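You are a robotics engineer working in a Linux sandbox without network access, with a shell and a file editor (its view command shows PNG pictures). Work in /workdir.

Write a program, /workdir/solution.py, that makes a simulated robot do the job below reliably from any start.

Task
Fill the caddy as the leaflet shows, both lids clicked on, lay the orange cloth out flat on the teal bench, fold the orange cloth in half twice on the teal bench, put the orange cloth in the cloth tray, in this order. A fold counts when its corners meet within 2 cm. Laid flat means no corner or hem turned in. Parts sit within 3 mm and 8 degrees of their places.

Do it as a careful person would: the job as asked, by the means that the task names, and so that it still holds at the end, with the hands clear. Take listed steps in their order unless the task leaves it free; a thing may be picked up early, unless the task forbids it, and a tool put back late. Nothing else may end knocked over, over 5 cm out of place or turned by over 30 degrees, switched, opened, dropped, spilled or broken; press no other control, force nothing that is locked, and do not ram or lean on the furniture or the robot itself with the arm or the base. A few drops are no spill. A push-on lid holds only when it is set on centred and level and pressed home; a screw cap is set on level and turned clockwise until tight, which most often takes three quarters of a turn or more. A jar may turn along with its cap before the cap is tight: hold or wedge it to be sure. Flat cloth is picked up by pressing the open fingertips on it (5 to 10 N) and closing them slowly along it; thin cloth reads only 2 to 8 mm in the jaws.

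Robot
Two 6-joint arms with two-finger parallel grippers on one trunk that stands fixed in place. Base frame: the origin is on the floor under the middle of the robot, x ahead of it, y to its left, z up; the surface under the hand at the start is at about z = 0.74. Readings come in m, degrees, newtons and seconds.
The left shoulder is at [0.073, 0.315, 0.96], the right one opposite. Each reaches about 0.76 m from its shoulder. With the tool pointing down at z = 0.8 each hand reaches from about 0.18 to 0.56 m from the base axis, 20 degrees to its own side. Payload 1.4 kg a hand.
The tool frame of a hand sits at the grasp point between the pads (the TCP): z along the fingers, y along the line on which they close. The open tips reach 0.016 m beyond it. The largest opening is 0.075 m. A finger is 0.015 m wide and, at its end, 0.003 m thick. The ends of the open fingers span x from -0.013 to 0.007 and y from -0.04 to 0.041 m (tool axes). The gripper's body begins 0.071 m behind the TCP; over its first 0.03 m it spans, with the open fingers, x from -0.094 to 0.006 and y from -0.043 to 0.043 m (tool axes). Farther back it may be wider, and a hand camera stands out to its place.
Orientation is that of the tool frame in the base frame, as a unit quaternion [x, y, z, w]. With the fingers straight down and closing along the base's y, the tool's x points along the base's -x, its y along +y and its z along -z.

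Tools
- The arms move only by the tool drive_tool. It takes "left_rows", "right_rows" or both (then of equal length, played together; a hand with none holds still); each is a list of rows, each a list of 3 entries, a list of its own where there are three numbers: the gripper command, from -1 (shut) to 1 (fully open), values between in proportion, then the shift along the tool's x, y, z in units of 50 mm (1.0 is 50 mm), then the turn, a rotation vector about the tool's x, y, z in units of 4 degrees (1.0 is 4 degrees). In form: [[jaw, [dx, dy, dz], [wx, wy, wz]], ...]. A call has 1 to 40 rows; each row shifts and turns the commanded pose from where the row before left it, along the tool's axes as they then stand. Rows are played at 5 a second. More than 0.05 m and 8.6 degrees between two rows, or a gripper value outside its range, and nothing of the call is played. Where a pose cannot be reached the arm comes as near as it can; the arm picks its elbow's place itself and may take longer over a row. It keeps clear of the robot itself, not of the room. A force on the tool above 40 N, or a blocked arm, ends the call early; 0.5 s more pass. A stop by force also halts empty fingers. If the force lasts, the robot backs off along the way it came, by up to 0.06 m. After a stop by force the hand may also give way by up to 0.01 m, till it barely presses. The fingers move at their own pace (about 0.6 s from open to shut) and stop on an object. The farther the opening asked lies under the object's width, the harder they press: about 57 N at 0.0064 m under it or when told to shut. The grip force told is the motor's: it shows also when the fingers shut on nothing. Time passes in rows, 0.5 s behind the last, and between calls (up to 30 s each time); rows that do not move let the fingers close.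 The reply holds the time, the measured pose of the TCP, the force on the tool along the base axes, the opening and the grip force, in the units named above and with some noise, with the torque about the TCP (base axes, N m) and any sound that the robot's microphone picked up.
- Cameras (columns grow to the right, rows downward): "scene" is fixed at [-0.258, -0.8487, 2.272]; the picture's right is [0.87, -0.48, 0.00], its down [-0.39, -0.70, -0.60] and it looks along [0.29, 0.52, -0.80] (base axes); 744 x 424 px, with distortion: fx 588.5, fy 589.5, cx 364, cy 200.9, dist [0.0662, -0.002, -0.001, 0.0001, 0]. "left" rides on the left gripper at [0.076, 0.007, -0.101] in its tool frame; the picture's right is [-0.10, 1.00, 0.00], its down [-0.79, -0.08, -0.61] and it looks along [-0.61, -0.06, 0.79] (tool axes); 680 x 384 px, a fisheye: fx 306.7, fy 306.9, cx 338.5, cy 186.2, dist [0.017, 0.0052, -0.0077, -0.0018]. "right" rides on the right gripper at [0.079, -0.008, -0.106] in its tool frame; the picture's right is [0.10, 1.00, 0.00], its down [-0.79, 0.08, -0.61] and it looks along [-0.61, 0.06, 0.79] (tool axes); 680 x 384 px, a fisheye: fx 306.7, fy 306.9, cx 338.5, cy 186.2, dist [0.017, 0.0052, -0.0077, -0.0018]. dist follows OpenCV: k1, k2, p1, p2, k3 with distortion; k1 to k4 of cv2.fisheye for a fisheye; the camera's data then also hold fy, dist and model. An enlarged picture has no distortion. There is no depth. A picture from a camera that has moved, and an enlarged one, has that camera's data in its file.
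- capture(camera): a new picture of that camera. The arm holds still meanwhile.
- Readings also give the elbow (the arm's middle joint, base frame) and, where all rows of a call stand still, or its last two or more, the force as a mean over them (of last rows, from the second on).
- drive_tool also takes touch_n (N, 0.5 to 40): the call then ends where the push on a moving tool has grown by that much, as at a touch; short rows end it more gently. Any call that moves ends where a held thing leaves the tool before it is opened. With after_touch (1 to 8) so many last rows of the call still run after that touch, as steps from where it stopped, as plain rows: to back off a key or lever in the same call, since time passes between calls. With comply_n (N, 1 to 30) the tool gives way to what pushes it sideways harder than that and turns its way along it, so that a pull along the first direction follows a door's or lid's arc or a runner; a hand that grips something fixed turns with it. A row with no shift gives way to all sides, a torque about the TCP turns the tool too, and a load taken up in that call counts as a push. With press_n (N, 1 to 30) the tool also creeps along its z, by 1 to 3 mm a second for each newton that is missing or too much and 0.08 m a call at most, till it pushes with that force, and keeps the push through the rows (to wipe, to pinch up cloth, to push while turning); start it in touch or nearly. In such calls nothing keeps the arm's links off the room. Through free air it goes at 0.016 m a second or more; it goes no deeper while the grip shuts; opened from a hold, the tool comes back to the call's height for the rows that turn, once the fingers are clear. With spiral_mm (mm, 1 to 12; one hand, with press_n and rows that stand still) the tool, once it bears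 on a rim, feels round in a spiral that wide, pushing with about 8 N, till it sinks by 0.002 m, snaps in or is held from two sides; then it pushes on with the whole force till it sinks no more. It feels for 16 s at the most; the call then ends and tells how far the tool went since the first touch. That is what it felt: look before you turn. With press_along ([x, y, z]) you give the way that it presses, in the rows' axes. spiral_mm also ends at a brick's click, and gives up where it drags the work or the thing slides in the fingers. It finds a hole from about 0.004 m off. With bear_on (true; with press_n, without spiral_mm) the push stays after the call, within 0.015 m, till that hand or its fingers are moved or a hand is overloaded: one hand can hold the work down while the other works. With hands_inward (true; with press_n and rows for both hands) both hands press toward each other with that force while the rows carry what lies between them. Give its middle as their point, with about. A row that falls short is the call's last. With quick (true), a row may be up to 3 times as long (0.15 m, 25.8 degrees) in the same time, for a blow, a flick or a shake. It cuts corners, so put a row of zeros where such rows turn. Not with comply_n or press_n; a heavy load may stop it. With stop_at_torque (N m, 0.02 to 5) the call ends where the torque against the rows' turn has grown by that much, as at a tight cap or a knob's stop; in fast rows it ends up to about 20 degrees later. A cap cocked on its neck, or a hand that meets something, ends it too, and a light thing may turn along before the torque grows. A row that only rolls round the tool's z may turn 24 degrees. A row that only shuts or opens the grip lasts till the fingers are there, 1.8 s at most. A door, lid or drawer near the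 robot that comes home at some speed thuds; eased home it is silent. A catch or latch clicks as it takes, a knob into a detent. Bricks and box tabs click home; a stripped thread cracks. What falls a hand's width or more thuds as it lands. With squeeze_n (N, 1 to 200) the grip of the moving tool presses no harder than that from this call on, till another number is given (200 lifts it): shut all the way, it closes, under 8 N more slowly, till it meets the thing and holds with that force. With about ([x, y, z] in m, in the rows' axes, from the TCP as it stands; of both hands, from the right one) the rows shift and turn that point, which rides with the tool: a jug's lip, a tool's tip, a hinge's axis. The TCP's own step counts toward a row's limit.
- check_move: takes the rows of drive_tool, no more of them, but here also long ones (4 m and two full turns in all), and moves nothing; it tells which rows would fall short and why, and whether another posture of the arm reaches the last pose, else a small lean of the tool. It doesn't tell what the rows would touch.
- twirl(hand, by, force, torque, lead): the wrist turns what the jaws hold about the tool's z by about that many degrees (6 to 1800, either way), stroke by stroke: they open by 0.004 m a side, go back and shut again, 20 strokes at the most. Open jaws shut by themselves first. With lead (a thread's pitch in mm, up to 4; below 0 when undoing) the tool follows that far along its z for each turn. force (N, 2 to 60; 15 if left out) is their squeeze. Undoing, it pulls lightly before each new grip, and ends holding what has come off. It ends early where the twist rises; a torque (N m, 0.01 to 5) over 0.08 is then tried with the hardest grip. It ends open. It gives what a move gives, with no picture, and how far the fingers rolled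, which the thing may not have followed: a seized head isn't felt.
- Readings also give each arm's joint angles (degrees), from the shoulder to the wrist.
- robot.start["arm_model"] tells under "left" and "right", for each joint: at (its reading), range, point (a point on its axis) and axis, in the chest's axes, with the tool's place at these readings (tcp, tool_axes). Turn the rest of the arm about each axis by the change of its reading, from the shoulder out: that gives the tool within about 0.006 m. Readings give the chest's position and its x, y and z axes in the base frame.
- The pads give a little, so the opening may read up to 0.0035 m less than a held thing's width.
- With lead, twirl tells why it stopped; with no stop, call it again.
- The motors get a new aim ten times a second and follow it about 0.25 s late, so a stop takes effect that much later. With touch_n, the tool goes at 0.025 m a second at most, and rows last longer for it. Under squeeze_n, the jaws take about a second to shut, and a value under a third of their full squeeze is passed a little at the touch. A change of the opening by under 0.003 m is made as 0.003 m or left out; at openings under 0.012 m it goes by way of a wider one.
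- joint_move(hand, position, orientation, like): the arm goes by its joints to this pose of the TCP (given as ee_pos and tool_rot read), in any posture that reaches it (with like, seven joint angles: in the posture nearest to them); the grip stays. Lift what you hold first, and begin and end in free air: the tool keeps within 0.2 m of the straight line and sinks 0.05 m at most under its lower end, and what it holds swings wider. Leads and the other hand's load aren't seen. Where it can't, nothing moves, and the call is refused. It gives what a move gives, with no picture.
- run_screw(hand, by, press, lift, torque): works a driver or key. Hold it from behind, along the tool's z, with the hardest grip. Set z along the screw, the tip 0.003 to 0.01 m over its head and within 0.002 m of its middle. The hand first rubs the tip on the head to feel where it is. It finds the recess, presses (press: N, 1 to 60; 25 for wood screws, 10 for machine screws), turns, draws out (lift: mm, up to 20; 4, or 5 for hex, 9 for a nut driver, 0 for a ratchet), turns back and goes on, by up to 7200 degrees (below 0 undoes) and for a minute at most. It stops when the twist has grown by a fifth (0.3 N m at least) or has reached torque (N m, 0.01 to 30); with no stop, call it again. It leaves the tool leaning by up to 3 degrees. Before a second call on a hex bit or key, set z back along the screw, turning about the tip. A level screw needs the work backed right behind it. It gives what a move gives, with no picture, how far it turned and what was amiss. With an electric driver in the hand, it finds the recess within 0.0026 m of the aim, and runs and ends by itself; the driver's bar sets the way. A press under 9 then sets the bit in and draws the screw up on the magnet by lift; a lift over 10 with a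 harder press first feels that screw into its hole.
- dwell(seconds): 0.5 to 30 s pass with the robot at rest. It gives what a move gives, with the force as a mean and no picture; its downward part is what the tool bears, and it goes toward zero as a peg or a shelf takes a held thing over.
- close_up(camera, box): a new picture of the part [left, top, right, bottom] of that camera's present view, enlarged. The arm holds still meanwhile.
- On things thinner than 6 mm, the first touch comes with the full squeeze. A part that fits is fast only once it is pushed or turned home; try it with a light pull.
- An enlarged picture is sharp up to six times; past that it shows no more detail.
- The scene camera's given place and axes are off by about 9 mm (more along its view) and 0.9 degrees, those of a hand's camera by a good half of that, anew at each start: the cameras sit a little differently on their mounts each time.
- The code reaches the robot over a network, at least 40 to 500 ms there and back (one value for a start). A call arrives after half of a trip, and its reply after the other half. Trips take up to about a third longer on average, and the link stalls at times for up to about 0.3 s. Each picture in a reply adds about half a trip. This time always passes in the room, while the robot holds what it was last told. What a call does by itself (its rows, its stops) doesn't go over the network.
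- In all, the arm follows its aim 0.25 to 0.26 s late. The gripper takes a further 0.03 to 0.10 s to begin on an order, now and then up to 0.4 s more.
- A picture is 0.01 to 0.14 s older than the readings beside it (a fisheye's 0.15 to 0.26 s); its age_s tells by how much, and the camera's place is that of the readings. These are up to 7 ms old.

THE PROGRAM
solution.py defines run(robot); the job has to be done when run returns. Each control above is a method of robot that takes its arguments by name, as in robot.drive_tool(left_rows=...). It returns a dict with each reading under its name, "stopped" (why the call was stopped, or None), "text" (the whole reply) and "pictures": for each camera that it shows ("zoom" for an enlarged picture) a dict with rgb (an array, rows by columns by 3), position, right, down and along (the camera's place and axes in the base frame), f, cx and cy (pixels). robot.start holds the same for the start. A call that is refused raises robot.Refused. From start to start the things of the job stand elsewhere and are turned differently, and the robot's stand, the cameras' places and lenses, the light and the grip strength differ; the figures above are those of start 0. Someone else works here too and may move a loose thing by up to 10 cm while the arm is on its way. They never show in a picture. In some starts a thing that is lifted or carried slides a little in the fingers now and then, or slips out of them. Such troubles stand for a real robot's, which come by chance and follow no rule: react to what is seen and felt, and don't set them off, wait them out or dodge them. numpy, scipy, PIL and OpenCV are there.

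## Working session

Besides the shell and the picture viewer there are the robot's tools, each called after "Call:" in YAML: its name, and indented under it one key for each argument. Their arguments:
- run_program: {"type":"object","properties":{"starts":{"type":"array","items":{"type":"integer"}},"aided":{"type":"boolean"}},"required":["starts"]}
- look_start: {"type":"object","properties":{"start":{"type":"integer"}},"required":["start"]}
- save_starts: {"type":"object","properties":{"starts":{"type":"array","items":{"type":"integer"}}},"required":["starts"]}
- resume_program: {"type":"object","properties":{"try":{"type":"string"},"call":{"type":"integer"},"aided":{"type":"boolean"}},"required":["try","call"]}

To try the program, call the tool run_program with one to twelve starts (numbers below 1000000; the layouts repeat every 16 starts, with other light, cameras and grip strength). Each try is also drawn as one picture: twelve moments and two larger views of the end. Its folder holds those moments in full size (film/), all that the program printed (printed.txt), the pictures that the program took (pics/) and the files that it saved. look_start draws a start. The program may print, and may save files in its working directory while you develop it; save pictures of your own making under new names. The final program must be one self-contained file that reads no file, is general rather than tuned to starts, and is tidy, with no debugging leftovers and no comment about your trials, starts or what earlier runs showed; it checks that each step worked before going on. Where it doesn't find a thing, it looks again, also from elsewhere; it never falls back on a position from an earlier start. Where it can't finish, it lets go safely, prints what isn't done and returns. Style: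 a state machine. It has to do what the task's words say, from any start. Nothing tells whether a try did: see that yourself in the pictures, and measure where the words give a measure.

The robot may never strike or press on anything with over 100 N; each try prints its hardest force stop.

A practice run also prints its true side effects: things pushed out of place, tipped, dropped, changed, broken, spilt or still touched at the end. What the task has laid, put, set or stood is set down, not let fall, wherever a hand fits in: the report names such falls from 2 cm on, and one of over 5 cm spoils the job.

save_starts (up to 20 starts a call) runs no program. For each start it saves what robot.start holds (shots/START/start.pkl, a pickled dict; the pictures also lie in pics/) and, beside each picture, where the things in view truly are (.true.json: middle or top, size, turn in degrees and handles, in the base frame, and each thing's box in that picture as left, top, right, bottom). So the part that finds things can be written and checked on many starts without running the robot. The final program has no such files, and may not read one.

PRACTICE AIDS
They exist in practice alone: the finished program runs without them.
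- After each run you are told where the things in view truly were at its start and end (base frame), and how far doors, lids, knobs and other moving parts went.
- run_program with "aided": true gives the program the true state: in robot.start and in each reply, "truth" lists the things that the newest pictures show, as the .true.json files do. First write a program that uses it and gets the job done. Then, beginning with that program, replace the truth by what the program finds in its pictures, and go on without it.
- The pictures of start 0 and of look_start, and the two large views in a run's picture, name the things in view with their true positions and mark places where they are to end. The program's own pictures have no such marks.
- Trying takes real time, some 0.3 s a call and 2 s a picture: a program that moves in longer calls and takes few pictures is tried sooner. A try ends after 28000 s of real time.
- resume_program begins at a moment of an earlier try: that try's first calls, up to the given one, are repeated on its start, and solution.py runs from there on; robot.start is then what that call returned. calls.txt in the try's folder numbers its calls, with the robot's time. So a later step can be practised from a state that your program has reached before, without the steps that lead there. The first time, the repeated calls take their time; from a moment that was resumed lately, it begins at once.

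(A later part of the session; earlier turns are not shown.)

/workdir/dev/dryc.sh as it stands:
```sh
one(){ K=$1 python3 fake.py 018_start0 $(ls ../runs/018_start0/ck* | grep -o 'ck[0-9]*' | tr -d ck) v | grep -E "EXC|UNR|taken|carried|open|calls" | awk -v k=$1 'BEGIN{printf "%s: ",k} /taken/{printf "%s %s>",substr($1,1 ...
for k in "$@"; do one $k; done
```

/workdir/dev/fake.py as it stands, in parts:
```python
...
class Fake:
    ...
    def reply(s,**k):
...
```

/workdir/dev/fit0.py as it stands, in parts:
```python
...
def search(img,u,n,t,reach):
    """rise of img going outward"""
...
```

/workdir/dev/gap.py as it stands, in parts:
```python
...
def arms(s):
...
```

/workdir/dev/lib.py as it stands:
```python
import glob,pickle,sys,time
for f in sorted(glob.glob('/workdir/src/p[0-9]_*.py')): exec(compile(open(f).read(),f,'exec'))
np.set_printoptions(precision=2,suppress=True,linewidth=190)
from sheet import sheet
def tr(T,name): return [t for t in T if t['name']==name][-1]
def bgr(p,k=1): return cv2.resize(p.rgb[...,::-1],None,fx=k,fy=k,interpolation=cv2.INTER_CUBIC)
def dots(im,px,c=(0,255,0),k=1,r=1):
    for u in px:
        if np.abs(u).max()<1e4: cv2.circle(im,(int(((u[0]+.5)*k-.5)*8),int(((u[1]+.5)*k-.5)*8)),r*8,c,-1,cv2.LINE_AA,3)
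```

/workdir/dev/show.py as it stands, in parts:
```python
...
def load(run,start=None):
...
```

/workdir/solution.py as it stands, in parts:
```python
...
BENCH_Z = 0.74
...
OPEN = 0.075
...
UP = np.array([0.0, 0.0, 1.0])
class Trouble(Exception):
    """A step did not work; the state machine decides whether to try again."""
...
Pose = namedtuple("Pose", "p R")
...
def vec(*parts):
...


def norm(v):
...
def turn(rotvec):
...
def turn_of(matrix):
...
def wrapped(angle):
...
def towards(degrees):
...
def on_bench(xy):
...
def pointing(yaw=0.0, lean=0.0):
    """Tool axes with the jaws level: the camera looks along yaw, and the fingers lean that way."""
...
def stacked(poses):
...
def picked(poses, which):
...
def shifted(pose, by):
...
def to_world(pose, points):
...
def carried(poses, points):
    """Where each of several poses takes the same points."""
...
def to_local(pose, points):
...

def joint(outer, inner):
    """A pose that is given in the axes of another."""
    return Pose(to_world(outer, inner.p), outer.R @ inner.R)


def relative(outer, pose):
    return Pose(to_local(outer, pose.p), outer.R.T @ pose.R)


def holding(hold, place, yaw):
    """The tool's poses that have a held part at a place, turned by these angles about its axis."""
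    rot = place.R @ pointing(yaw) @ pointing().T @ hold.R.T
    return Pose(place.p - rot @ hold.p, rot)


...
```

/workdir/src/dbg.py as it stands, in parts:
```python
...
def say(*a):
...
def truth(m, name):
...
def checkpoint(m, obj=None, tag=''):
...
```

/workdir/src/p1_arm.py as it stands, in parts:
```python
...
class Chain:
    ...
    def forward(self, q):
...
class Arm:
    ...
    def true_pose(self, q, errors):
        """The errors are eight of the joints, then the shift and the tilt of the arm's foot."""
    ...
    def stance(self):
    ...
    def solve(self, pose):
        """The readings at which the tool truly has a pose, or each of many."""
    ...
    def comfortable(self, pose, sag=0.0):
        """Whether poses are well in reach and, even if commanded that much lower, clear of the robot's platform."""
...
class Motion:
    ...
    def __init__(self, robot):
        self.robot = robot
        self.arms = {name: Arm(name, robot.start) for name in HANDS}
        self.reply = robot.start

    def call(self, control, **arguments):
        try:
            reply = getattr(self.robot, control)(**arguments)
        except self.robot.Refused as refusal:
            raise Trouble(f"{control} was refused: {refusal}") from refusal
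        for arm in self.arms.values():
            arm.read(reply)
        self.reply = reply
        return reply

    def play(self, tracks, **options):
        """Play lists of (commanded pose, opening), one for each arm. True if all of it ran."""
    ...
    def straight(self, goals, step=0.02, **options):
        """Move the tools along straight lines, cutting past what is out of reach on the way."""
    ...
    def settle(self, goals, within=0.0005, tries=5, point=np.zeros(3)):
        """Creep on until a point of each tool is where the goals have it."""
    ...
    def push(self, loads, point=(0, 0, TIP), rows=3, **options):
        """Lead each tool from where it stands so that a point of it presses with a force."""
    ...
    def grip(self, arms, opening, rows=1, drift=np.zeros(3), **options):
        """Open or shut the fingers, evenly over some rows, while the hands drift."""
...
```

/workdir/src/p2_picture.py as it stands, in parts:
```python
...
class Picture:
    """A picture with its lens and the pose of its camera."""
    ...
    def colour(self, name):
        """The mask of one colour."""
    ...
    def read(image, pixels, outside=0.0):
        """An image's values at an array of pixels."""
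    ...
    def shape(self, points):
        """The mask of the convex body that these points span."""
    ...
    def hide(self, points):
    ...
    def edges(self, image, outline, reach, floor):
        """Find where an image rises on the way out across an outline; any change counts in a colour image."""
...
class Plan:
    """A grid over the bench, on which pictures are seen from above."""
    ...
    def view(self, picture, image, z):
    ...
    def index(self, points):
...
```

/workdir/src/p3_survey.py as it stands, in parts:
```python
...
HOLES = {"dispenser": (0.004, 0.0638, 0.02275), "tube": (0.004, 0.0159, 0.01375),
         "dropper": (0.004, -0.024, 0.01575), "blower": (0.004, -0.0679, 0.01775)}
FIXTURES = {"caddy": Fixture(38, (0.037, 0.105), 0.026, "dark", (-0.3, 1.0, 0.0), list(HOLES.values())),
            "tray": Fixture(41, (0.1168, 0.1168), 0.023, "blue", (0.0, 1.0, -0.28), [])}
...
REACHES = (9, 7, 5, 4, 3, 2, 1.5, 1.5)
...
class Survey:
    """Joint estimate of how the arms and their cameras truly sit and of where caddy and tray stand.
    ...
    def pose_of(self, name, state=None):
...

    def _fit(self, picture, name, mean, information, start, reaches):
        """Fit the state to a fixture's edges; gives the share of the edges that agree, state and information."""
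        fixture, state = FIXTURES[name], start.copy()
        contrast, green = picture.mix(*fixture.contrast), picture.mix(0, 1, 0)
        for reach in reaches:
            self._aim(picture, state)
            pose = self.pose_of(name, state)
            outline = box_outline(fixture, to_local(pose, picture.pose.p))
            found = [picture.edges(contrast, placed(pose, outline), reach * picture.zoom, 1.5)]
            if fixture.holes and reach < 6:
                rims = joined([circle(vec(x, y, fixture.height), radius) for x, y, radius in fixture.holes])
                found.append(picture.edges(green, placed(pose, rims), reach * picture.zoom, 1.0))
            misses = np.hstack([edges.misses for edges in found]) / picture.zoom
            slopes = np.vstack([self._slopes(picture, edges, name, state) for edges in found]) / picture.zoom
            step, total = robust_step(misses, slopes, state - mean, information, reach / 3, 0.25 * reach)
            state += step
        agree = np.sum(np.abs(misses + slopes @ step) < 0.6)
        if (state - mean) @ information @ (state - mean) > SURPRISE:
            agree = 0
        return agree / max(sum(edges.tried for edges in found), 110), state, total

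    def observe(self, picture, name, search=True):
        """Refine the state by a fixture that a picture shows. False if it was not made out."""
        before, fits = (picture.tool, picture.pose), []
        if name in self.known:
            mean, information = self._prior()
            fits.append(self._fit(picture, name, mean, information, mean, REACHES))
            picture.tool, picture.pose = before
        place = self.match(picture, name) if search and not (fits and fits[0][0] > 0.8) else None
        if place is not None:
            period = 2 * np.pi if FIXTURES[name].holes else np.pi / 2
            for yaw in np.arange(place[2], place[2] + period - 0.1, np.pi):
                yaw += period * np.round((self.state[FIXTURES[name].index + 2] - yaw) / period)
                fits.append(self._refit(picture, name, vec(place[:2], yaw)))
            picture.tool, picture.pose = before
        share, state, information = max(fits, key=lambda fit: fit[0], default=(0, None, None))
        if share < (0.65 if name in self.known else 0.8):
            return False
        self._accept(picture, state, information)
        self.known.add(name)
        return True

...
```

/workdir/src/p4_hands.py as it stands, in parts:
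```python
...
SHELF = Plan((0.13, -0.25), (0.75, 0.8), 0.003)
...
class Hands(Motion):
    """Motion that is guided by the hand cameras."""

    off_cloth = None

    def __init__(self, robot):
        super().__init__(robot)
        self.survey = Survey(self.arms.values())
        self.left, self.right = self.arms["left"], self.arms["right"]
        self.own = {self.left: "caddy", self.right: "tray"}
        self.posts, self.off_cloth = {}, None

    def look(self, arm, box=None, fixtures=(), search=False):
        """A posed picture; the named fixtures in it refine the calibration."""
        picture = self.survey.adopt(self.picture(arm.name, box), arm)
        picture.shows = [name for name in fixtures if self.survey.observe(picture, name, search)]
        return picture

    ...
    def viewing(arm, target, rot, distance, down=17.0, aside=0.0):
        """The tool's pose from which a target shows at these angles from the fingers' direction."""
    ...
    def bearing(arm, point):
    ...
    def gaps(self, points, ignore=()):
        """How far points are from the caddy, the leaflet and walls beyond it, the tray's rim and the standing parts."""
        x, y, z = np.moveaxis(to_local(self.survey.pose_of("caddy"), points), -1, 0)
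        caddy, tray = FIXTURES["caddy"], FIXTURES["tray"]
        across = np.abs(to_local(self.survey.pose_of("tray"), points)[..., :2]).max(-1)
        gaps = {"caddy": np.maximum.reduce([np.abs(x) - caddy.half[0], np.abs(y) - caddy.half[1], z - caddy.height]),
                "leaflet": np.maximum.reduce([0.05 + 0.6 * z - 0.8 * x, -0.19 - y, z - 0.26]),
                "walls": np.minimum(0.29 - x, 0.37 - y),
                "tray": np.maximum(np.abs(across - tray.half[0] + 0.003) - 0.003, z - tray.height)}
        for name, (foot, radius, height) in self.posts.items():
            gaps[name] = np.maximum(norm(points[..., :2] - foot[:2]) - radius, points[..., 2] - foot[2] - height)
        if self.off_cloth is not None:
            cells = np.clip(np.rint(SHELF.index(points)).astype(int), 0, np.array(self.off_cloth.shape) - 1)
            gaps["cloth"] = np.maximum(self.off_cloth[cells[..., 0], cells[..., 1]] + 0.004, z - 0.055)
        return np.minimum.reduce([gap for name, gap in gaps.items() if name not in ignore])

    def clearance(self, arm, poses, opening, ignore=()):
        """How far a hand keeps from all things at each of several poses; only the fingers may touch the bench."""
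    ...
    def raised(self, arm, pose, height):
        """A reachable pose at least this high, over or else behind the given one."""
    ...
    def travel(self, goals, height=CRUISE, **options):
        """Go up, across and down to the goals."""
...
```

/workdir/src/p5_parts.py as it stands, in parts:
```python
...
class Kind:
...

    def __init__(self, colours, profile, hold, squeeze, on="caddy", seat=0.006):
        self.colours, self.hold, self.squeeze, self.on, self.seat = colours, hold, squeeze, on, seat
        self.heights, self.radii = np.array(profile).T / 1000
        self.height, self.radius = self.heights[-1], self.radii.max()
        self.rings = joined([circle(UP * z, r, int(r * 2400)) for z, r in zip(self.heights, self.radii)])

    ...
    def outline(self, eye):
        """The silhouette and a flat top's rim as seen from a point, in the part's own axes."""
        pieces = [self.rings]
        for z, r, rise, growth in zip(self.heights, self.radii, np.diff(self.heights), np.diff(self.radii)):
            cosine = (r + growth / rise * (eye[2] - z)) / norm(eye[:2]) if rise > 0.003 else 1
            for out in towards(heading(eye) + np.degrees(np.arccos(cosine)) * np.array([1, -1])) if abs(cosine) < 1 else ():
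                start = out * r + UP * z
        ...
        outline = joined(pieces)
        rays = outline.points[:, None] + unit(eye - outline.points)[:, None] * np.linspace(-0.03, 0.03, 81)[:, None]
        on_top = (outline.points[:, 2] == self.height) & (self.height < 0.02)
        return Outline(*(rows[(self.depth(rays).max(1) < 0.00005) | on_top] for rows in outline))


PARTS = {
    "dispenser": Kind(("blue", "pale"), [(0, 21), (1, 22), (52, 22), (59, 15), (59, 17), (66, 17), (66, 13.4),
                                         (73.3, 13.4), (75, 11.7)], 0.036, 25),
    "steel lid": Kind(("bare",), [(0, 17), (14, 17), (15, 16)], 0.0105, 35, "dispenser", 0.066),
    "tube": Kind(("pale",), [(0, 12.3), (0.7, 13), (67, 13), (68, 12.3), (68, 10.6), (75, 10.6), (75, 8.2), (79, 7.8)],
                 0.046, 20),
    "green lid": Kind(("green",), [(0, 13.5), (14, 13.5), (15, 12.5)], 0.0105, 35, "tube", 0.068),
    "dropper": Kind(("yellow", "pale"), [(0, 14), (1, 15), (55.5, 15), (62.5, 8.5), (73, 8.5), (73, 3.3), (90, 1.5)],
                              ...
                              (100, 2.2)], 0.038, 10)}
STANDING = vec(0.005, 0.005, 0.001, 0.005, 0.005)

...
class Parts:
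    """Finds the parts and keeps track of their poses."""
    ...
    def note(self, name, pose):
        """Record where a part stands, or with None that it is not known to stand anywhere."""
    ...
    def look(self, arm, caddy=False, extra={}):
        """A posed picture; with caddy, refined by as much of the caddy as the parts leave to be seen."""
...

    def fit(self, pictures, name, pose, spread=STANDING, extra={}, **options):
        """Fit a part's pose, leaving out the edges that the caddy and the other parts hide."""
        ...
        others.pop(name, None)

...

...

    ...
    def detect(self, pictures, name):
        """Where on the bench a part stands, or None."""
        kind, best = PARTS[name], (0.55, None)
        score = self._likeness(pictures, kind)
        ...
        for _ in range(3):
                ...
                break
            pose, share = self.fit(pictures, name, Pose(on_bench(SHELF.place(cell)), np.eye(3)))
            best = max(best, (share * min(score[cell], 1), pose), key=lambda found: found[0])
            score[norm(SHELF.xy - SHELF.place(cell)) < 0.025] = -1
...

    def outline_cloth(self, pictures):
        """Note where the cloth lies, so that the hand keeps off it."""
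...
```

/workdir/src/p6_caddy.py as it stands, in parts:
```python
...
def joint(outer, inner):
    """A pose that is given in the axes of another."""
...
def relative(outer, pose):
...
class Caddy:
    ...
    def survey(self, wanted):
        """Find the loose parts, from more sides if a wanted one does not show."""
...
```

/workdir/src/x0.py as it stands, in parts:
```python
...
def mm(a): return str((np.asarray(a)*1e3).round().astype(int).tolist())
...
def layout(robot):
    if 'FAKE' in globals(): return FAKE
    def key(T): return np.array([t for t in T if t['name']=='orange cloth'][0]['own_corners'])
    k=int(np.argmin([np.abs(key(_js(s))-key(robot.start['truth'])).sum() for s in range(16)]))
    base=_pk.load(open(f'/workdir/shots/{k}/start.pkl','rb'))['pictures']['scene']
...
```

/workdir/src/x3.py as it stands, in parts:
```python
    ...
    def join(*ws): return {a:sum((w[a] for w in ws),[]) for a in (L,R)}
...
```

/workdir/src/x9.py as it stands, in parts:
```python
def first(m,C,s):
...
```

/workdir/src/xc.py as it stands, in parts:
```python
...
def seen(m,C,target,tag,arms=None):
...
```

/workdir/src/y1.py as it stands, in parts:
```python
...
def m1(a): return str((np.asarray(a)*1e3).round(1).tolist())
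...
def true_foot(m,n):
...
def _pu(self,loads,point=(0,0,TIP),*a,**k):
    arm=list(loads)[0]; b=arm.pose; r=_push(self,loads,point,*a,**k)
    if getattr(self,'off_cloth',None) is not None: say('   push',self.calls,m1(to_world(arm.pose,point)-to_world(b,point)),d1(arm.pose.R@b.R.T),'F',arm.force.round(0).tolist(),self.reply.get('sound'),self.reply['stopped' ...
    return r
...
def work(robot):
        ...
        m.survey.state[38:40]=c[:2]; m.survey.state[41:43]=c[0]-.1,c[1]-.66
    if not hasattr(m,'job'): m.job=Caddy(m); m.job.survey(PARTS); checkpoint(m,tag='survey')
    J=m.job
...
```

View /workdir/v/a.png

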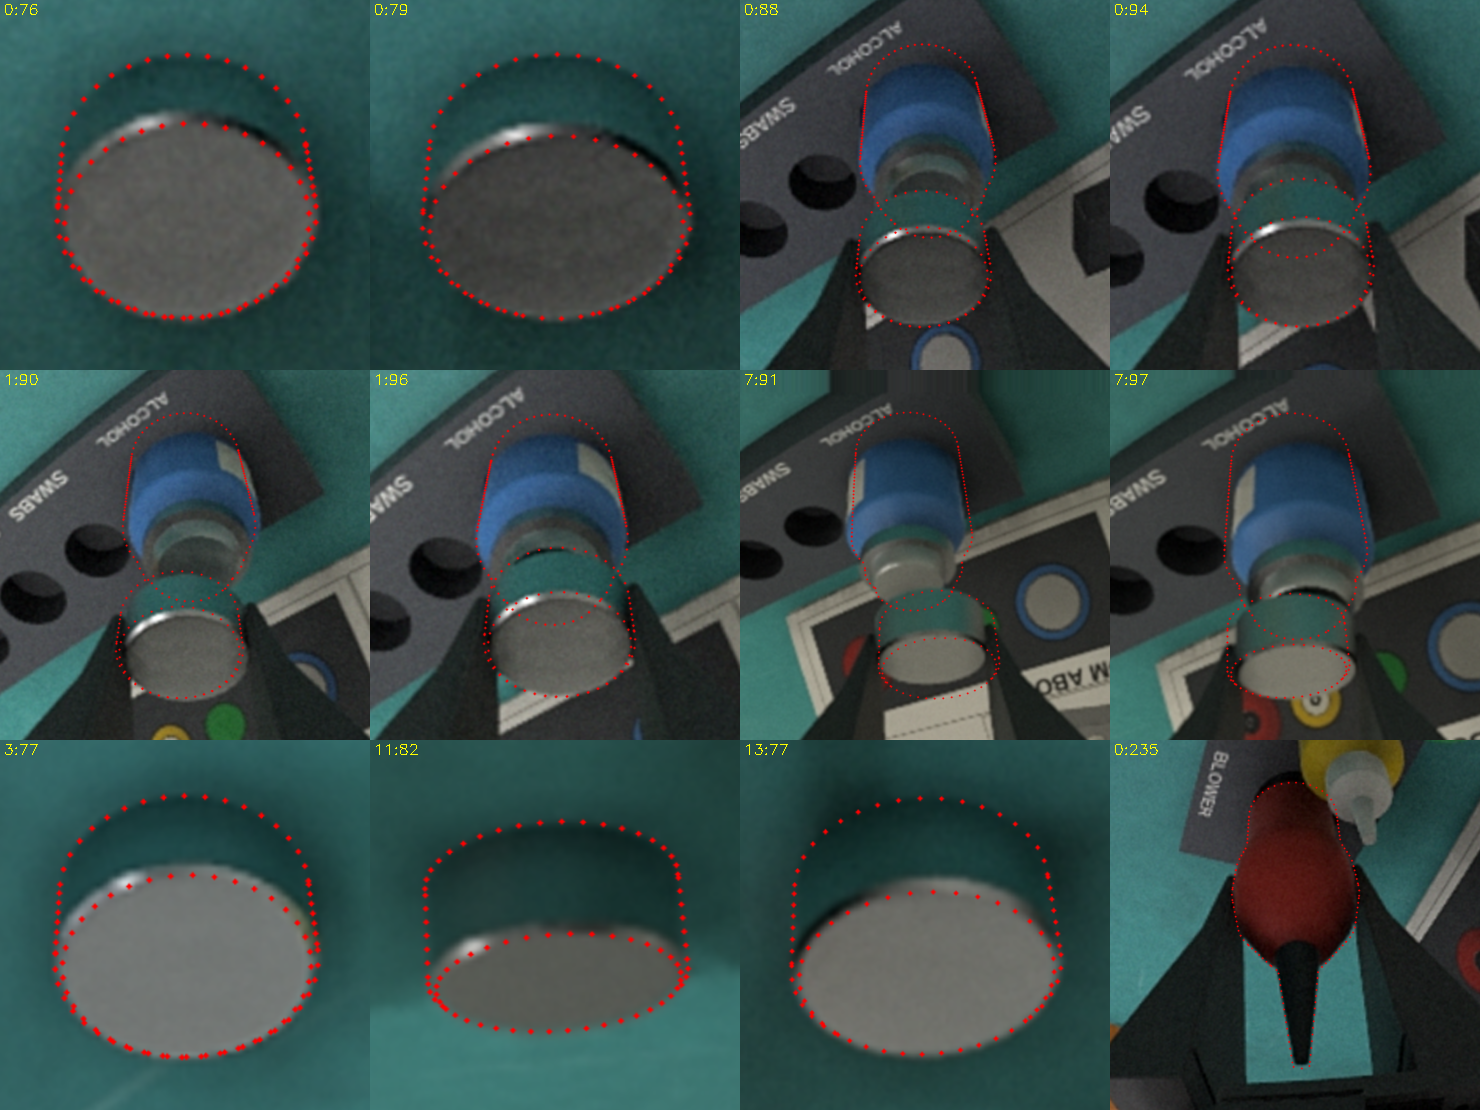

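```bash
cd /workdir/src; python3 - <<'E'
s=open('p5_parts.py').read()
s=s.replace("on_top = (outline.points[:, 2] == self.height) & (self.height < 0.02)","on_top = (outline.points[:, 2] > self.height - 0.0015) & (self.height < 0.02)")
s=s.replace('"dispenser", 0.066)','"dispenser", 0.069)').replace('"tube", 0.068)','"tube", 0.073)').replace('on="caddy", seat=0.006','on="caddy", seat=0.005')
open('p5_parts.py','w').write(s)
s=open('p3_survey.py').read()
s=s.replace("return agree / max(sum(edges.tried for edges in found), 110), state, total","return agree / max(sum(edges.tried for edges in found), least), state, total")
s=s.replace("def _fit(self, picture, name, mean, information, start, reaches):","def _fit(self, picture, name, mean, information, start, reaches, least=110):")
s=s.replace("fits.append(self._fit(picture, name, mean, information, mean, REACHES))","fits.append(self._fit(picture, name, mean, information, mean, REACHES, 40))")
open('p3_survey.py','w').write(s)
E
cd ../dev; cat > rep.py <<'E'
from show import *
class U(pickle.Unpickler):
    def persistent_load(s,i): return None if i=='robot' else globals()[i[6:]]
NAMES={'dispenser':'blue pump dispenser','tube':'white swab tube','dropper':'yellow cleaner dropper','blower':'red dust blower','steel lid':'steel dispenser lid','green lid':'green tube lid'}
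def state_at(run,s,n,calls):
    ck=max((f for f in glob.glob('/workdir/runs/%03d_start%d/ck*.pkl'%(run,s)) if int(f.split('ck')[-1][:-4])<n),key=lambda f:int(f.split('ck')[-1][:-4])); m=U(open(ck,'rb')).load()
    for k in range(int(ck.split('ck')[-1][:-4])+1,n):
        for a in m.arms.values(): a.read(calls[k][4])
    m.picture=lambda cam,box=None:Picture(calls[n][4]['pictures'][cam]); return m
def foot(calls,n,name):
    t=[t for k in range(1,n+1) for t in calls[k][4].get('truth',[]) if t['name']==NAMES.get(name,name) and 'centre' in t][-1]; return np.array(t['centre']),t.get('tilt')
if __name__=='__main__':
  for s in (0,2,9,10):
    LOG,calls,P=load(70,s); out=[]
    for e in LOG:
        if e[0]=='fit' and e[6]==1 and e[2] in('tube','dropper','blower') and .76<e[3][0][2]<.8:
            n,name=e[1],e[2]; m=state_at(70,s,n,calls); pt=m.job.parts; pt.note(name,None); hold=relative(P[n].tool,Pose(*e[4])); sh=[]
            of=m.survey._fit
            def f(*a): r=of(*a); sh.append(round(r[0],2)); return r
            m.survey._fit=f; p=pt.look(m.left,True,{name:joint(m.left.pose,hold)})
            c,tilt=foot(calls,n,name); po=joint(p.tool,hold); err=to_world(po,UP*PARTS[name].height/2)-m.survey.pose_of('caddy').p-(c-on_bench(foot(calls,n,'cleaning caddy')[0]))
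            out.append('%s%d %s %s err %s tilt %.0f/%d'%(name[0],n,p.shows,sh,(err*1e3).round().astype(int),np.degrees(np.arccos(po.R[2,2])),tilt))
    print(s,' | '.join(out))
E
python3 rep.py; grep -l blocked ../runs/070_start*/say.txt; grep -h "blocked" ../runs/070_start*/say.txt | cut -c1-150
```

```text
0 t125 True [np.float64(1.0)] err [ 0 -1  1] tilt 0/0 | t131 True [np.float64(0.98)] err [0 2 1] tilt 1/1 | d196 True [np.float64(0.97)] err [0 0 0] tilt 1/1 | d202 True [np.float64(1.0)] err [0 1 1] tilt 0/1 | b229 True [np.float64(0.98)] err [ 3 -5 -4] tilt 4/0 | b235 True [np.float64(0.85)] err [ 3 -7 -4] tilt 2/4
2 t129 True [np.float64(0.99)] err [-1 -2  3] tilt 1/1 | t135 True [np.float64(0.99)] err [-1  1  2] tilt 0/1 | d199 True [np.float64(0.96)] err [ 0 -1  0] tilt 2/1 | d205 True [np.float64(0.98)] err [0 2 0] tilt 1/1 | b234 True [np.float64(1.0)] err [ 0 -3 -3] tilt 2/2 | b240 True [np.float64(0.8), np.float64(0.31), np.float64(0.29)] err [ 1 -5 -3] tilt 1/2
9 t129 True [np.float64(0.67), np.float64(0.07), np.float64(0.07)] err [0 0 1] tilt 1/1 | t135 False [np.float64(0.58), np.float64(0.07), np.float64(0.06)] err [0 1 3] tilt 0/0 | d200 True [np.float64(1.0)] err [0 0 0] tilt 2/1 | d206 True [np.float64(0.98)] err [0 0 0] tilt 0/1 | b234 True [np.float64(0.98)] err [ 1 -4 -3] tilt 3/0 | b240 True [np.float64(0.85)] err [ 1 -3 -2] tilt 2/3
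10 t123 True [np.float64(1.0)] err [1 0 1] tilt 0/0 | t129 True [np.float64(0.95)] err [0 4 3] tilt 2/1 | d195 True [np.float64(1.0)] err [-1  0  0] tilt 1/0 | d201 True [np.float64(1.0)] err [0 2 0] tilt 2/1 | b229 True [np.float64(0.85)] err [ 0 -4 -4] tilt 3/0 | b235 True [np.float64(0.68), np.float64(0.18), np.float64(0.19)] err [ 1 -2 -2] tilt 1/3
../runs/070_start10/say.txt
../runs/070_start2/say.txt
../runs/070_start9/say.txt
   push 173 [2.3, -1.2, 1.8] [-0.3, -0.4] F [-1.0, 0.0, 7.0] None stopped in row 4 (left hand): the arm was blocked; the commanded pose is now the mea
   push 178 [2.5, -0.4, 1.9] [0.0, -0.5] F [0.0, 0.0, 7.0] None stopped in row 4 (left hand): the arm was blocked; the commanded pose is now the measu
   push 108 [1.3, 0.8, 2.5] [0.2, -0.5] F [0.0, 0.0, 6.0] None stopped in row 4 (left hand): the arm was blocked (hand on something outside); the comm
   push 179 [2.0, -0.3, 3.3] [-0.1, -0.8] F [-0.0, 2.0, 6.0] None stopped in row 4 (left hand): the arm was blocked; the commanded pose is now the mea
```

```bash
cd /workdir/src; python3 - <<'E'
s=open('p0_head.py').read()
s+='''

def joint(outer, inner):
    """A pose that is given in the axes of another."""
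    return Pose(to_world(outer, inner.p), outer.R @ inner.R)


def relative(outer, pose):
    return Pose(to_local(outer, pose.p), outer.R.T @ pose.R)


def upright(point):
    return Pose(point, np.eye(3))
'''
open('p0_head.py','w').write(s)
s=open('p1_arm.py').read()
s=s.replace('''        self.reply = robot.start

''','''        self.reply, self.snaps = robot.start, 0

''').replace('''        self.reply = reply
''','''        self.reply = reply
        self.snaps += bool(re.search(r"heard:.*(snap|click)", reply["text"]))
''')
open('p1_arm.py','w').write(s)
s=open('p4_hands.py').read()
s=s.replace("\n    off_cloth = None\n\n","\n").replace("self.posts, self.off_cloth = {}, None","self.posts, self.maps = {}, {}")
a=s.index("        if self.off_cloth is not None"); b=s.index("        return np.minimum.reduce([gap for name")
s=s[:a]+'''        if self.maps:
            cells = tuple(np.moveaxis(np.clip(SHELF.index(points), 0, np.array(SHELF.xy.shape[:2]) - 1).astype(int), -1, 0))
            gaps["leaflet"] = np.maximum(gaps["leaflet"], self.maps["covered"][cells] - 0.3 * z - 0.005)
            gaps["cloth"] = np.maximum(self.maps["cloth"][cells] + 0.004, z - 0.055)
'''+s[b:]
open('p4_hands.py','w').write(s)
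s=open('p5_parts.py').read()
a=s.index("    def outline_cloth")
s=s[:a]+'''    def chart(self, pictures):
        """Map how far each place is from the cloth, and from anything large that covers the bench."""
        orange, teal = (np.max([SHELF.view(picture, picture.colour(name), BENCH_Z) for picture in pictures], 0) > 0.5
                        for name in ("orange", "teal"))
        for name, patch, size in (("cloth", orange & ~teal, 5), ("covered", ~teal, 19)):
            patch = cv2.morphologyEx(np.uint8(patch), cv2.MORPH_OPEN, np.ones((size, size)))
            self.hands.maps[name] = np.minimum(cv2.distanceTransform(1 - patch, cv2.DIST_L2, 3) * SHELF.cell, 1)
'''
s=s.replace("STANDING = vec(0.005, 0.005, 0.001, 0.005, 0.005)","STANDING = vec(0.005, 0.005, 0.0005, 0.005, 0.005)")
s=s.replace("Pose(on_bench(SHELF.place(cell)), np.eye(3))","upright(on_bench(SHELF.place(cell)))")
s=s.replace("kind, best = PARTS[name], (0.55, None)","kind, best = PARTS[name], (0.33, None)")
s=s.replace("best = max(best, (share * min(score[cell], 1), pose), key","best = max(best, (share * min(score[cell], 1), upright(on_bench(pose.p))), key")
open('p5_parts.py','w').write(s)
E
cat > p6_caddy.py <<'E'


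# ------------------------------------------------------------ filling the caddy

PAD = np.array([-0.001, 0.0, 0.009])
YAWS = np.arange(-180.0, 180, 5)
OVERVIEWS = (((0.29, 0.16, -15), (0.29, 0.5, 15), (0.47, 0.54, 10), (0.48, 0.12, -10)),
             ((0.4, 0.0, -60), (0.32, 0.3, -70), (0.32, 0.36, 70), (0.45, 0.62, 50), (0.55, 0.15, 10)))
FIRMLY_HELD = vec(0.0005, 0.0005, 0.0005, 0.004, 0.006)
LOOSELY_HELD = vec(0.005, 0.0007, 0.008, 0.01, 0.1)
IN_HOLE = vec(0.0006, 0.0006, 0.0005, 0.006, 0.006)
WIDE = (16, 12, 8, 5, 3, 2, 1.5, 1.5)
Berth = namedtuple("Berth", "pose entry")


def holding(hold, place, yaw):
    """The tool's poses that have a held part at a place, turned by these angles about its axis."""
    rot = place.R @ pointing(yaw) @ pointing().T @ hold.R.T
    return Pose(place.p - rot @ hold.p, rot)


class Caddy:
    """Puts the parts in their places with the left hand."""

    def __init__(self, hands):
        self.hands, self.arm, self.parts = hands, hands.left, Parts(hands)
        self.seated, self.hold, self.yaw, self.spot = [], None, 0.0, None

    def seat(self, name):
        """Where a part belongs, and how far above that it first meets its hole or neck."""
        kind = PARTS[name]
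        if kind.on == "caddy":
            place = to_world(self.hands.survey.pose_of("caddy"), vec(HOLES[name][:2], kind.seat))
            return Berth(upright(place), FIXTURES["caddy"].height - kind.seat)
        return Berth(joint(self.parts.poses[kind.on], upright(UP * kind.seat)), PARTS[kind.on].height - kind.seat)

    def look(self, held=None):
        """A picture that is posed by the caddy, if that shows."""
        picture = self.parts.look(self.arm, {held: joint(self.arm.pose, self.hold)} if held else {})
        for name in self.seated:
            self.parts.note(name, self.seat(name).pose)
        return picture

    def survey(self, wanted):
        """Find the loose parts, from more sides if the wanted one does not show."""
        hands, arm, pictures = self.hands, self.arm, []
        loose = sorted(PARTS.keys() - self.seated, key=lambda name: (-PARTS[name].height, name))
        for views in OVERVIEWS:
            for x, y, yaw in views:
                goals = (hands.viewing(arm, vec(x, y, BENCH_Z), pointing(yaw, lean), 0.35) for lean in range(0, 50, 5))
                goal = next(filter(arm.comfortable, goals), None)
                if goal is not None:
                    hands.travel({arm: goal}, 0.9, jaws=OPEN, rest=1)
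                    pictures.append(self.look())
            self.parts.chart(pictures)
            for name in loose:
                self.parts.note(name, None)
            for name in loose:
                self.parts.note(name, self.parts.detect(pictures, name))
            if self.parts.poses.keys() == PARTS.keys():
                break
        if wanted not in self.parts.poses:
            raise Trouble(f"the {wanted} was not found")

    def _best_yaw(self, name, hold, place, way_out, wish, latitude):
        """The cost and the yaw of the best way to hold a part at a place; way_out leads away from it, in tool axes."""
        arm, poses = self.arm, holding(hold, place, YAWS)
        stops = [shifted(poses, poses.R @ way_out * part) for part in (0, 0.5, 1)]
        good = np.flatnonzero(arm.comfortable(stops[0]) & arm.comfortable(stops[2]))
        if not len(good):
            return np.inf, 0
        opening, touched = 2 * PARTS[name].radius + 0.012, (name, PARTS[name].on) if place.p[2] > BENCH_Z + 0.002 else (name,)
        clear = np.min([self.hands.clearance(arm, picked(stop, good), opening, touched) for stop in stops], 0)
        room = np.degrees(arm.chain.room(arm.solve(picked(stops[2], good))))
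        costs = ((np.maximum(0.012 - clear, 0) / 0.004) ** 2 + (np.maximum(20 - room, 0) / 10) ** 2 + 100 * (clear < 0)
                 + (np.degrees(wrapped(np.radians(YAWS[good] - wish))) / latitude) ** 2)
        return costs.min(), YAWS[good][costs.argmin()]

    def _berth_yaw(self, name, hold, berth):
        return self._best_yaw(name, hold, berth.pose, hold.R[:, 2] * (berth.entry + 0.025), -25, 25 if berth.entry else 200)

    def free_spots(self, name):
        """Handy places on the bench with room around them, the best first."""
        points = on_bench(Plan((0.3, 0.18), (0.46, 0.5), 0.02).xy.reshape(-1, 2))
        room = np.minimum(*(self.hands.gaps(points + UP * z, [name]) for z in (0.001, -0.1)))
        order = np.argsort(0.2 * norm(points[:, :2] - [0.37, 0.3]) - np.minimum(room, 0.07))
        return [Berth(upright(point), 0.0) for point in points[order[:40:8]]]

    def _plan(self, name):
        """A hold that suits both ends of a part's way. Where there is none for its seat, it goes to a free spot first."""
        kind, place = PARTS[name], self.parts.poses[name]
        way_out = -UP * max(kind.height - kind.hold + 0.02, 0.04)
        for spot in [None] + self.free_spots(name):
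            plans = []
            for lean in range(-40, 61, 5) if spot else range(0, 33, 4):
                axes = pointing(0, lean).T
                hold = Pose(PAD - axes[:, 2] * (kind.hold + abs(lean) * 5e-5), axes)
                cost, yaw = self._best_yaw(name, hold, place, way_out, self.hands.bearing(self.arm, place.p), 70)
                cost += self._berth_yaw(name, hold, spot or self.seat(name))[0] + ((lean - 12) / 14) ** 2
                plans.append((cost, hold, yaw))
            cost, hold, yaw = min(plans, key=lambda plan: plan[0])
            if cost < 100:
                self.spot = spot
                return hold, yaw, upright(way_out)
        raise Trouble(f"there is no way to take the {name}")

    def _opening(self, name, poses):
        """The widest opening that leaves room to the neighbours."""
        for spare in (0.034, 0.026, 0.02, 0.014, 0.009):
            opening = min(2 * PARTS[name].radius + spare, OPEN)
            if self.hands.clearance(self.arm, stacked(poses), opening, (name, PARTS[name].on, "caddy")).min() > 0.005:
                break
        return opening

    def _sight(self, name):
        """Where the standing part is now, in the arm's own reckoning."""
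        pose, share = self.parts.fit([self.hands.look(self.arm)], name, self.parts.poses[name], reaches=WIDE)
        self.parts.note(name, upright(on_bench(pose.p)) if share > 0.35 else None)
        if name not in self.parts.poses:
            raise Trouble(f"the {name} is not where it was")
        return upright(pose.p)

    def take(self, name):
        hands, arm, kind = self.hands, self.arm, PARTS[name]
        hold, yaw, way_out = self._plan(name)
        hands.travel({arm: joint(holding(hold, self.parts.poses[name], yaw), way_out)}, 0.88, jaws=OPEN, rest=1)
        goal = holding(hold, self._sight(name), yaw)
        hands.straight({arm: joint(goal, way_out)}, jaws=self._opening(name, [goal, joint(goal, way_out)]), rest=1)
        hands.straight({arm: goal}, 0.01, rest=1)
        goal = holding(hold, self._sight(name), yaw)
        hands.settle({arm: goal}, 0.001, 3, PAD)
        hands.grip([arm], 2 * kind.radius + 0.006, 2)
        hands.grip([arm], 0.0, squeeze_n=kind.squeeze)
        self.hold = relative(arm.pose, joint(goal, hold))
        self.hold = Pose(self.hold.p * [1, 0, 1], turn(turn_of(self.hold.R @ hold.R.T) * [0, 1, 0]) @ hold.R)
        self._check_hold(name)
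        self.parts.note(name, None)
        hands.straight({arm: hands.raised(arm, arm.pose, arm.pose.p[2] + 0.02)}, 0.008)

    def holds(self, name):
        return self.arm.laden and abs(self.arm.width - 2 * PARTS[name].radius + 0.002) < 0.006

    def _check_hold(self, name):
        if not self.holds(name):
            raise Trouble(f"the {name} is not in the fingers")

    def carry(self, name):
        """Bring the held part over its place, no higher than the things on the way ask for."""
        hands, arm, berth = self.hands, self.arm, self.spot or self.seat(name)
        self.yaw = self._berth_yaw(name, self.hold, berth)[1]
        aside = hands.survey.pose_of("caddy").R[:, 1] * (-0.008 if PARTS[name].on == "caddy" else 0)
        goal = holding(self.hold, shifted(berth.pose, UP * (berth.entry + 0.018) + aside), self.yaw)
        points = to_world(self.hold, PARTS[name].rings.points[::3])
        for height in max(arm.pose.p[2], goal.p[2]) + np.arange(0, 0.13, 0.015):
            ends = [hands.raised(arm, pose, height) for pose in (arm.pose, goal)]
            way = stacked([arm.true_pose(q, arm.errors) for q in np.linspace(*map(arm.solve, ends), 25)])
            if min(hands.clearance(arm, way, arm.width).min(), hands.gaps(carried(way, points)).min()) > 0.013:
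                break
        for move, pose, step in zip((hands.straight, hands.swing, hands.straight), ends + [goal], (0.015, 0.025, 0.012)):
            if norm(pose.p - arm.pose.p) > 0.004:
                move({arm: pose}, step, rest=1)
                self._check_hold(name)

    def _see_hold(self, picture, name):
        """Refine how the part sits in the fingers, and follow it if it has slid."""
        pose, share = self.parts.fit([picture], name, joint(picture.tool, self.hold), FIRMLY_HELD, reaches=WIDE[4:])
        slid, better = self.parts.fit([picture], name, joint(picture.tool, self.hold), LOOSELY_HELD, reaches=(24, *WIDE))
        self.hold = relative(picture.tool, slid if better > max(share + 0.25, 0.6) else pose)

    def _aim(self, name):
        """Where the held part's seat is, in the arm's own reckoning."""
        host, expected = PARTS[name].on, self.seat(name).pose
        picture = self.look(name)
        if norm(self.seat(name).pose.p - expected.p) > 0.012:
            raise Trouble("the caddy has been moved")
        self._see_hold(picture, name)
        if host in PARTS:
            self.parts.note(host, self.parts.fit([picture], host, self.seat(host).pose, IN_HOLE,
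                                                 {name: joint(picture.tool, self.hold)})[0])
        return upright(joint(self.arm.pose, relative(picture.tool, self.seat(name).pose)).p)

    def _lower(self, place, height, step):
        """Take the held part to a height over a place; gives how far it truly ends from that place."""
        self.hands.straight({self.arm: holding(self.hold, shifted(place, UP * height), self.yaw)}, step, rest=1)
        return to_world(self.arm.pose, self.hold.p) - place.p

    def _press(self, force):
        """Press the held part down, then ease off."""
        hands, arm, before = self.hands, self.arm, self.arm.q
        hands.push({arm: -UP * force}, self.hold.p, 3 + int(force / 5))
        lead = arm.lag
        hands.play({arm: [(arm.chain.forward(before + lead * part), arm.jaw) for part in (0.75, 0.5, 0.25, 0, 0)]})

    def insert(self, name, attempt):
        hands, arm, entry, snaps = self.hands, self.arm, self.seat(name).entry, self.hands.snaps
        for height in (0.007, 0.003):
            seat = self._aim(name)
            seat = shifted(seat, towards(137 * attempt) * 0.0018 * (attempt > 1))
            self._lower(seat, entry + height, 0.004)
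            hands.settle({arm: holding(self.hold, shifted(seat, UP * (entry + height)), self.yaw)}, 0.0005, 3, self.hold.p)
        self._check_hold(name)
        if PARTS[name].on in PARTS:
            self._lower(seat, 0.0, 0.002)
            for force in (18, 26):
                if hands.snaps == snaps and norm((to_world(arm.pose, self.hold.p) - seat.p)[:2]) < 0.004:
                    self._press(force)
            done = hands.snaps > snaps
        else:
            done = self._lower(seat, entry - 0.008, 0.002)[2] < entry - 0.002 and self._lower(seat, 0.0, 0.003)[2] < 0.008
            if done:
                self._press(4)
        if not done:
            self._lower(seat, entry + 0.015, 0.004)
            raise Trouble(f"the {name} did not go home")

    def set_down(self, name):
        """Stand the held part on the free spot that it has been carried to."""
        self._see_hold(self.hands.look(self.arm), name)
        self._lower(self.spot.pose, 0.006, 0.004)
        self._lower(self.spot.pose, -0.002, 0.002)
        self.let_go(name, upright(on_bench(to_world(self.arm.pose, self.hold.p))))

    def let_go(self, name, pose):
        hands, arm = self.hands, self.arm
        clear = hands.raised(arm, arm.pose, arm.pose.p[2] + PARTS[name].height - PARTS[name].hold + 0.025)
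        hands.grip([arm], self._opening(name, [arm.pose, clear]), squeeze_n=200)
        self.parts.note(name, pose)
        hands.straight({arm: clear}, 0.008, rest=1)

    def sits(self, name, picture):
        """Whether a picture shows a part in its place."""
        return self.parts.fit([picture], name, self.seat(name).pose, IN_HOLE * 2, reaches=WIDE[3:])[1] > 0.4
E
python3 - <<'E'
s=open('/workdir/src/p5_parts.py').read()
a=s.index("    def look(self"); b=s.index("    def fit(self")
s=s[:a]+'''    def look(self, arm, held):
        """A picture whose pose is refined by as much of the caddy as the parts leave to be seen."""
        picture = self.hands.look(arm)
        clear = picture.clear.copy()
        for name, pose in {**self.poses, **held}.items():
            picture.hide(to_world(pose, PARTS[name].rings.points * 1.06))
        picture.shows, picture.clear = self.hands.survey.observe(picture, "caddy"), clear
        return picture

'''+s[b:]
open('/workdir/src/p5_parts.py','w').write(s)
s=open('/workdir/src/y1.py').read()
a=s.index("    if not hasattr(m,'job')")
s=s[:a]+'''    if not hasattr(m,'job'): m.job=Caddy(m); m.job.survey('dispenser'); checkpoint(m,tag='survey')
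    J=m.job
    for n in PARTS:
      for tries in range(4):
        if n in J.seated: break
        try:
            if n not in J.parts.poses: J.survey(n)
            J.take(n); say(n,'taken',m.calls,'%.0f/%.0f'%m.left.stance[1:],'w%.1f'%(m.left.width*1e3),'f%.0f'%m.left.squeeze,'hold',m1(J.hold.p))
            J.carry(n); say(' carried',m.calls,'%.0f/%.0f'%m.left.stance[1:])
            if J.spot: J.set_down(n); say(' open 0'); continue
            for k in range(6):
                try: J.insert(n,k); break
                except Trouble as e:
                    if 'home' not in str(e) or k==5: raise
                    say('TROUBLE',m.calls,e)
            say(' in',m.calls,m1(to_world(m.left.pose,J.hold.p)-J.seat(n).pose.p))
            J.let_go(n,J.seat(n).pose); say(' open %.0f'%(m.left.jaw*1e3)); J.seated.append(n); J.sits(n,J.look()); checkpoint(m,tag=n)
        except Trouble as e:
            say('TROUBLE',m.calls,e,m.reply['text'][:200] if m.reply['stopped'] else '')
            if 'not where' not in str(e): raise
            m.straight({m.left:m.raised(m.left,m.left.pose,.9)})
_low=Caddy._lower
def _l(self,place,h,step):
    r=_low(self,place,h,step); n=min(PARTS,key=lambda n:(n in self.seated)); say('   low',self.hands.calls,'%.0f'%(h*1e3),m1(r),'true',mm(true_foot(self.hands,n)-self.seat(n).pose.p),truth(self.hands,NAMES[n]).get('tilt'),self.hands.snaps)
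    if 'FAKE' in globals() and h==0: self.hands.snaps+=1
    return r
Caddy._lower=_l
if _os.environ.get('K'): Caddy.holds=lambda s,n:True; Survey.observe=lambda *a,**k:False; Parts.chart=lambda *a:None
'''
s=s.replace("if getattr(self,'off_cloth',None) is not None: say","if len(loads)==1: say").replace("self.reply.get('sound')","self.snaps").replace("    if 'FAKE' in globals():\n        m.truth","    if 'FAKE' in globals():\n        m.maps={}; m.snaps=0\n        m.truth")
open('/workdir/src/y1.py','w').write(s)
E
R= ./build.sh dbg.py x0.py y1.py; cd ../dev; (bash dryc.sh 0 7 & bash dryc.sh 13 10; wait)
```

```text
0: calls 139 t 219 dis -5/8>-25/8 o75 | ste 75/8>-25/8 o68 | tub 70/-0>-55/-0 o60 | gre -20/16>-50/16 o61 | dro 20/-0>-50/-0 o64 | blo -5/-0>-50/-0 o75 | 
13: calls 155 t 245 dis 50/8>-25/8 o75 | ste -55/12>-25/12 o68 | tub -20/-0>-55/-0 o60 | gre -60/-20>-25/-20 o0 | gre -0/12>-50/12 o61 | dro 30/-0>-50/-0 o64 | blo 20/-0>-50/-0 o75 | 
7: calls 139 t 217 dis -45/16>-15/16 o75 | ste 40/24>-25/24 o68 | tub 10/8>-60/8 o60 | gre -10/20>-45/20 o61 | dro 35/4>-55/4 o64 | blo -0/4>-55/4 o75 | 
10: calls 138 t 208 dis 10/12>-25/12 o75 | ste 20/12>-25/12 o68 | tub -45/4>-60/4 o60 | gre -25/16>-50/16 o61 | dro 15/8>-60/8 o39 | blo -30/8>-65/8 o75 | 
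```

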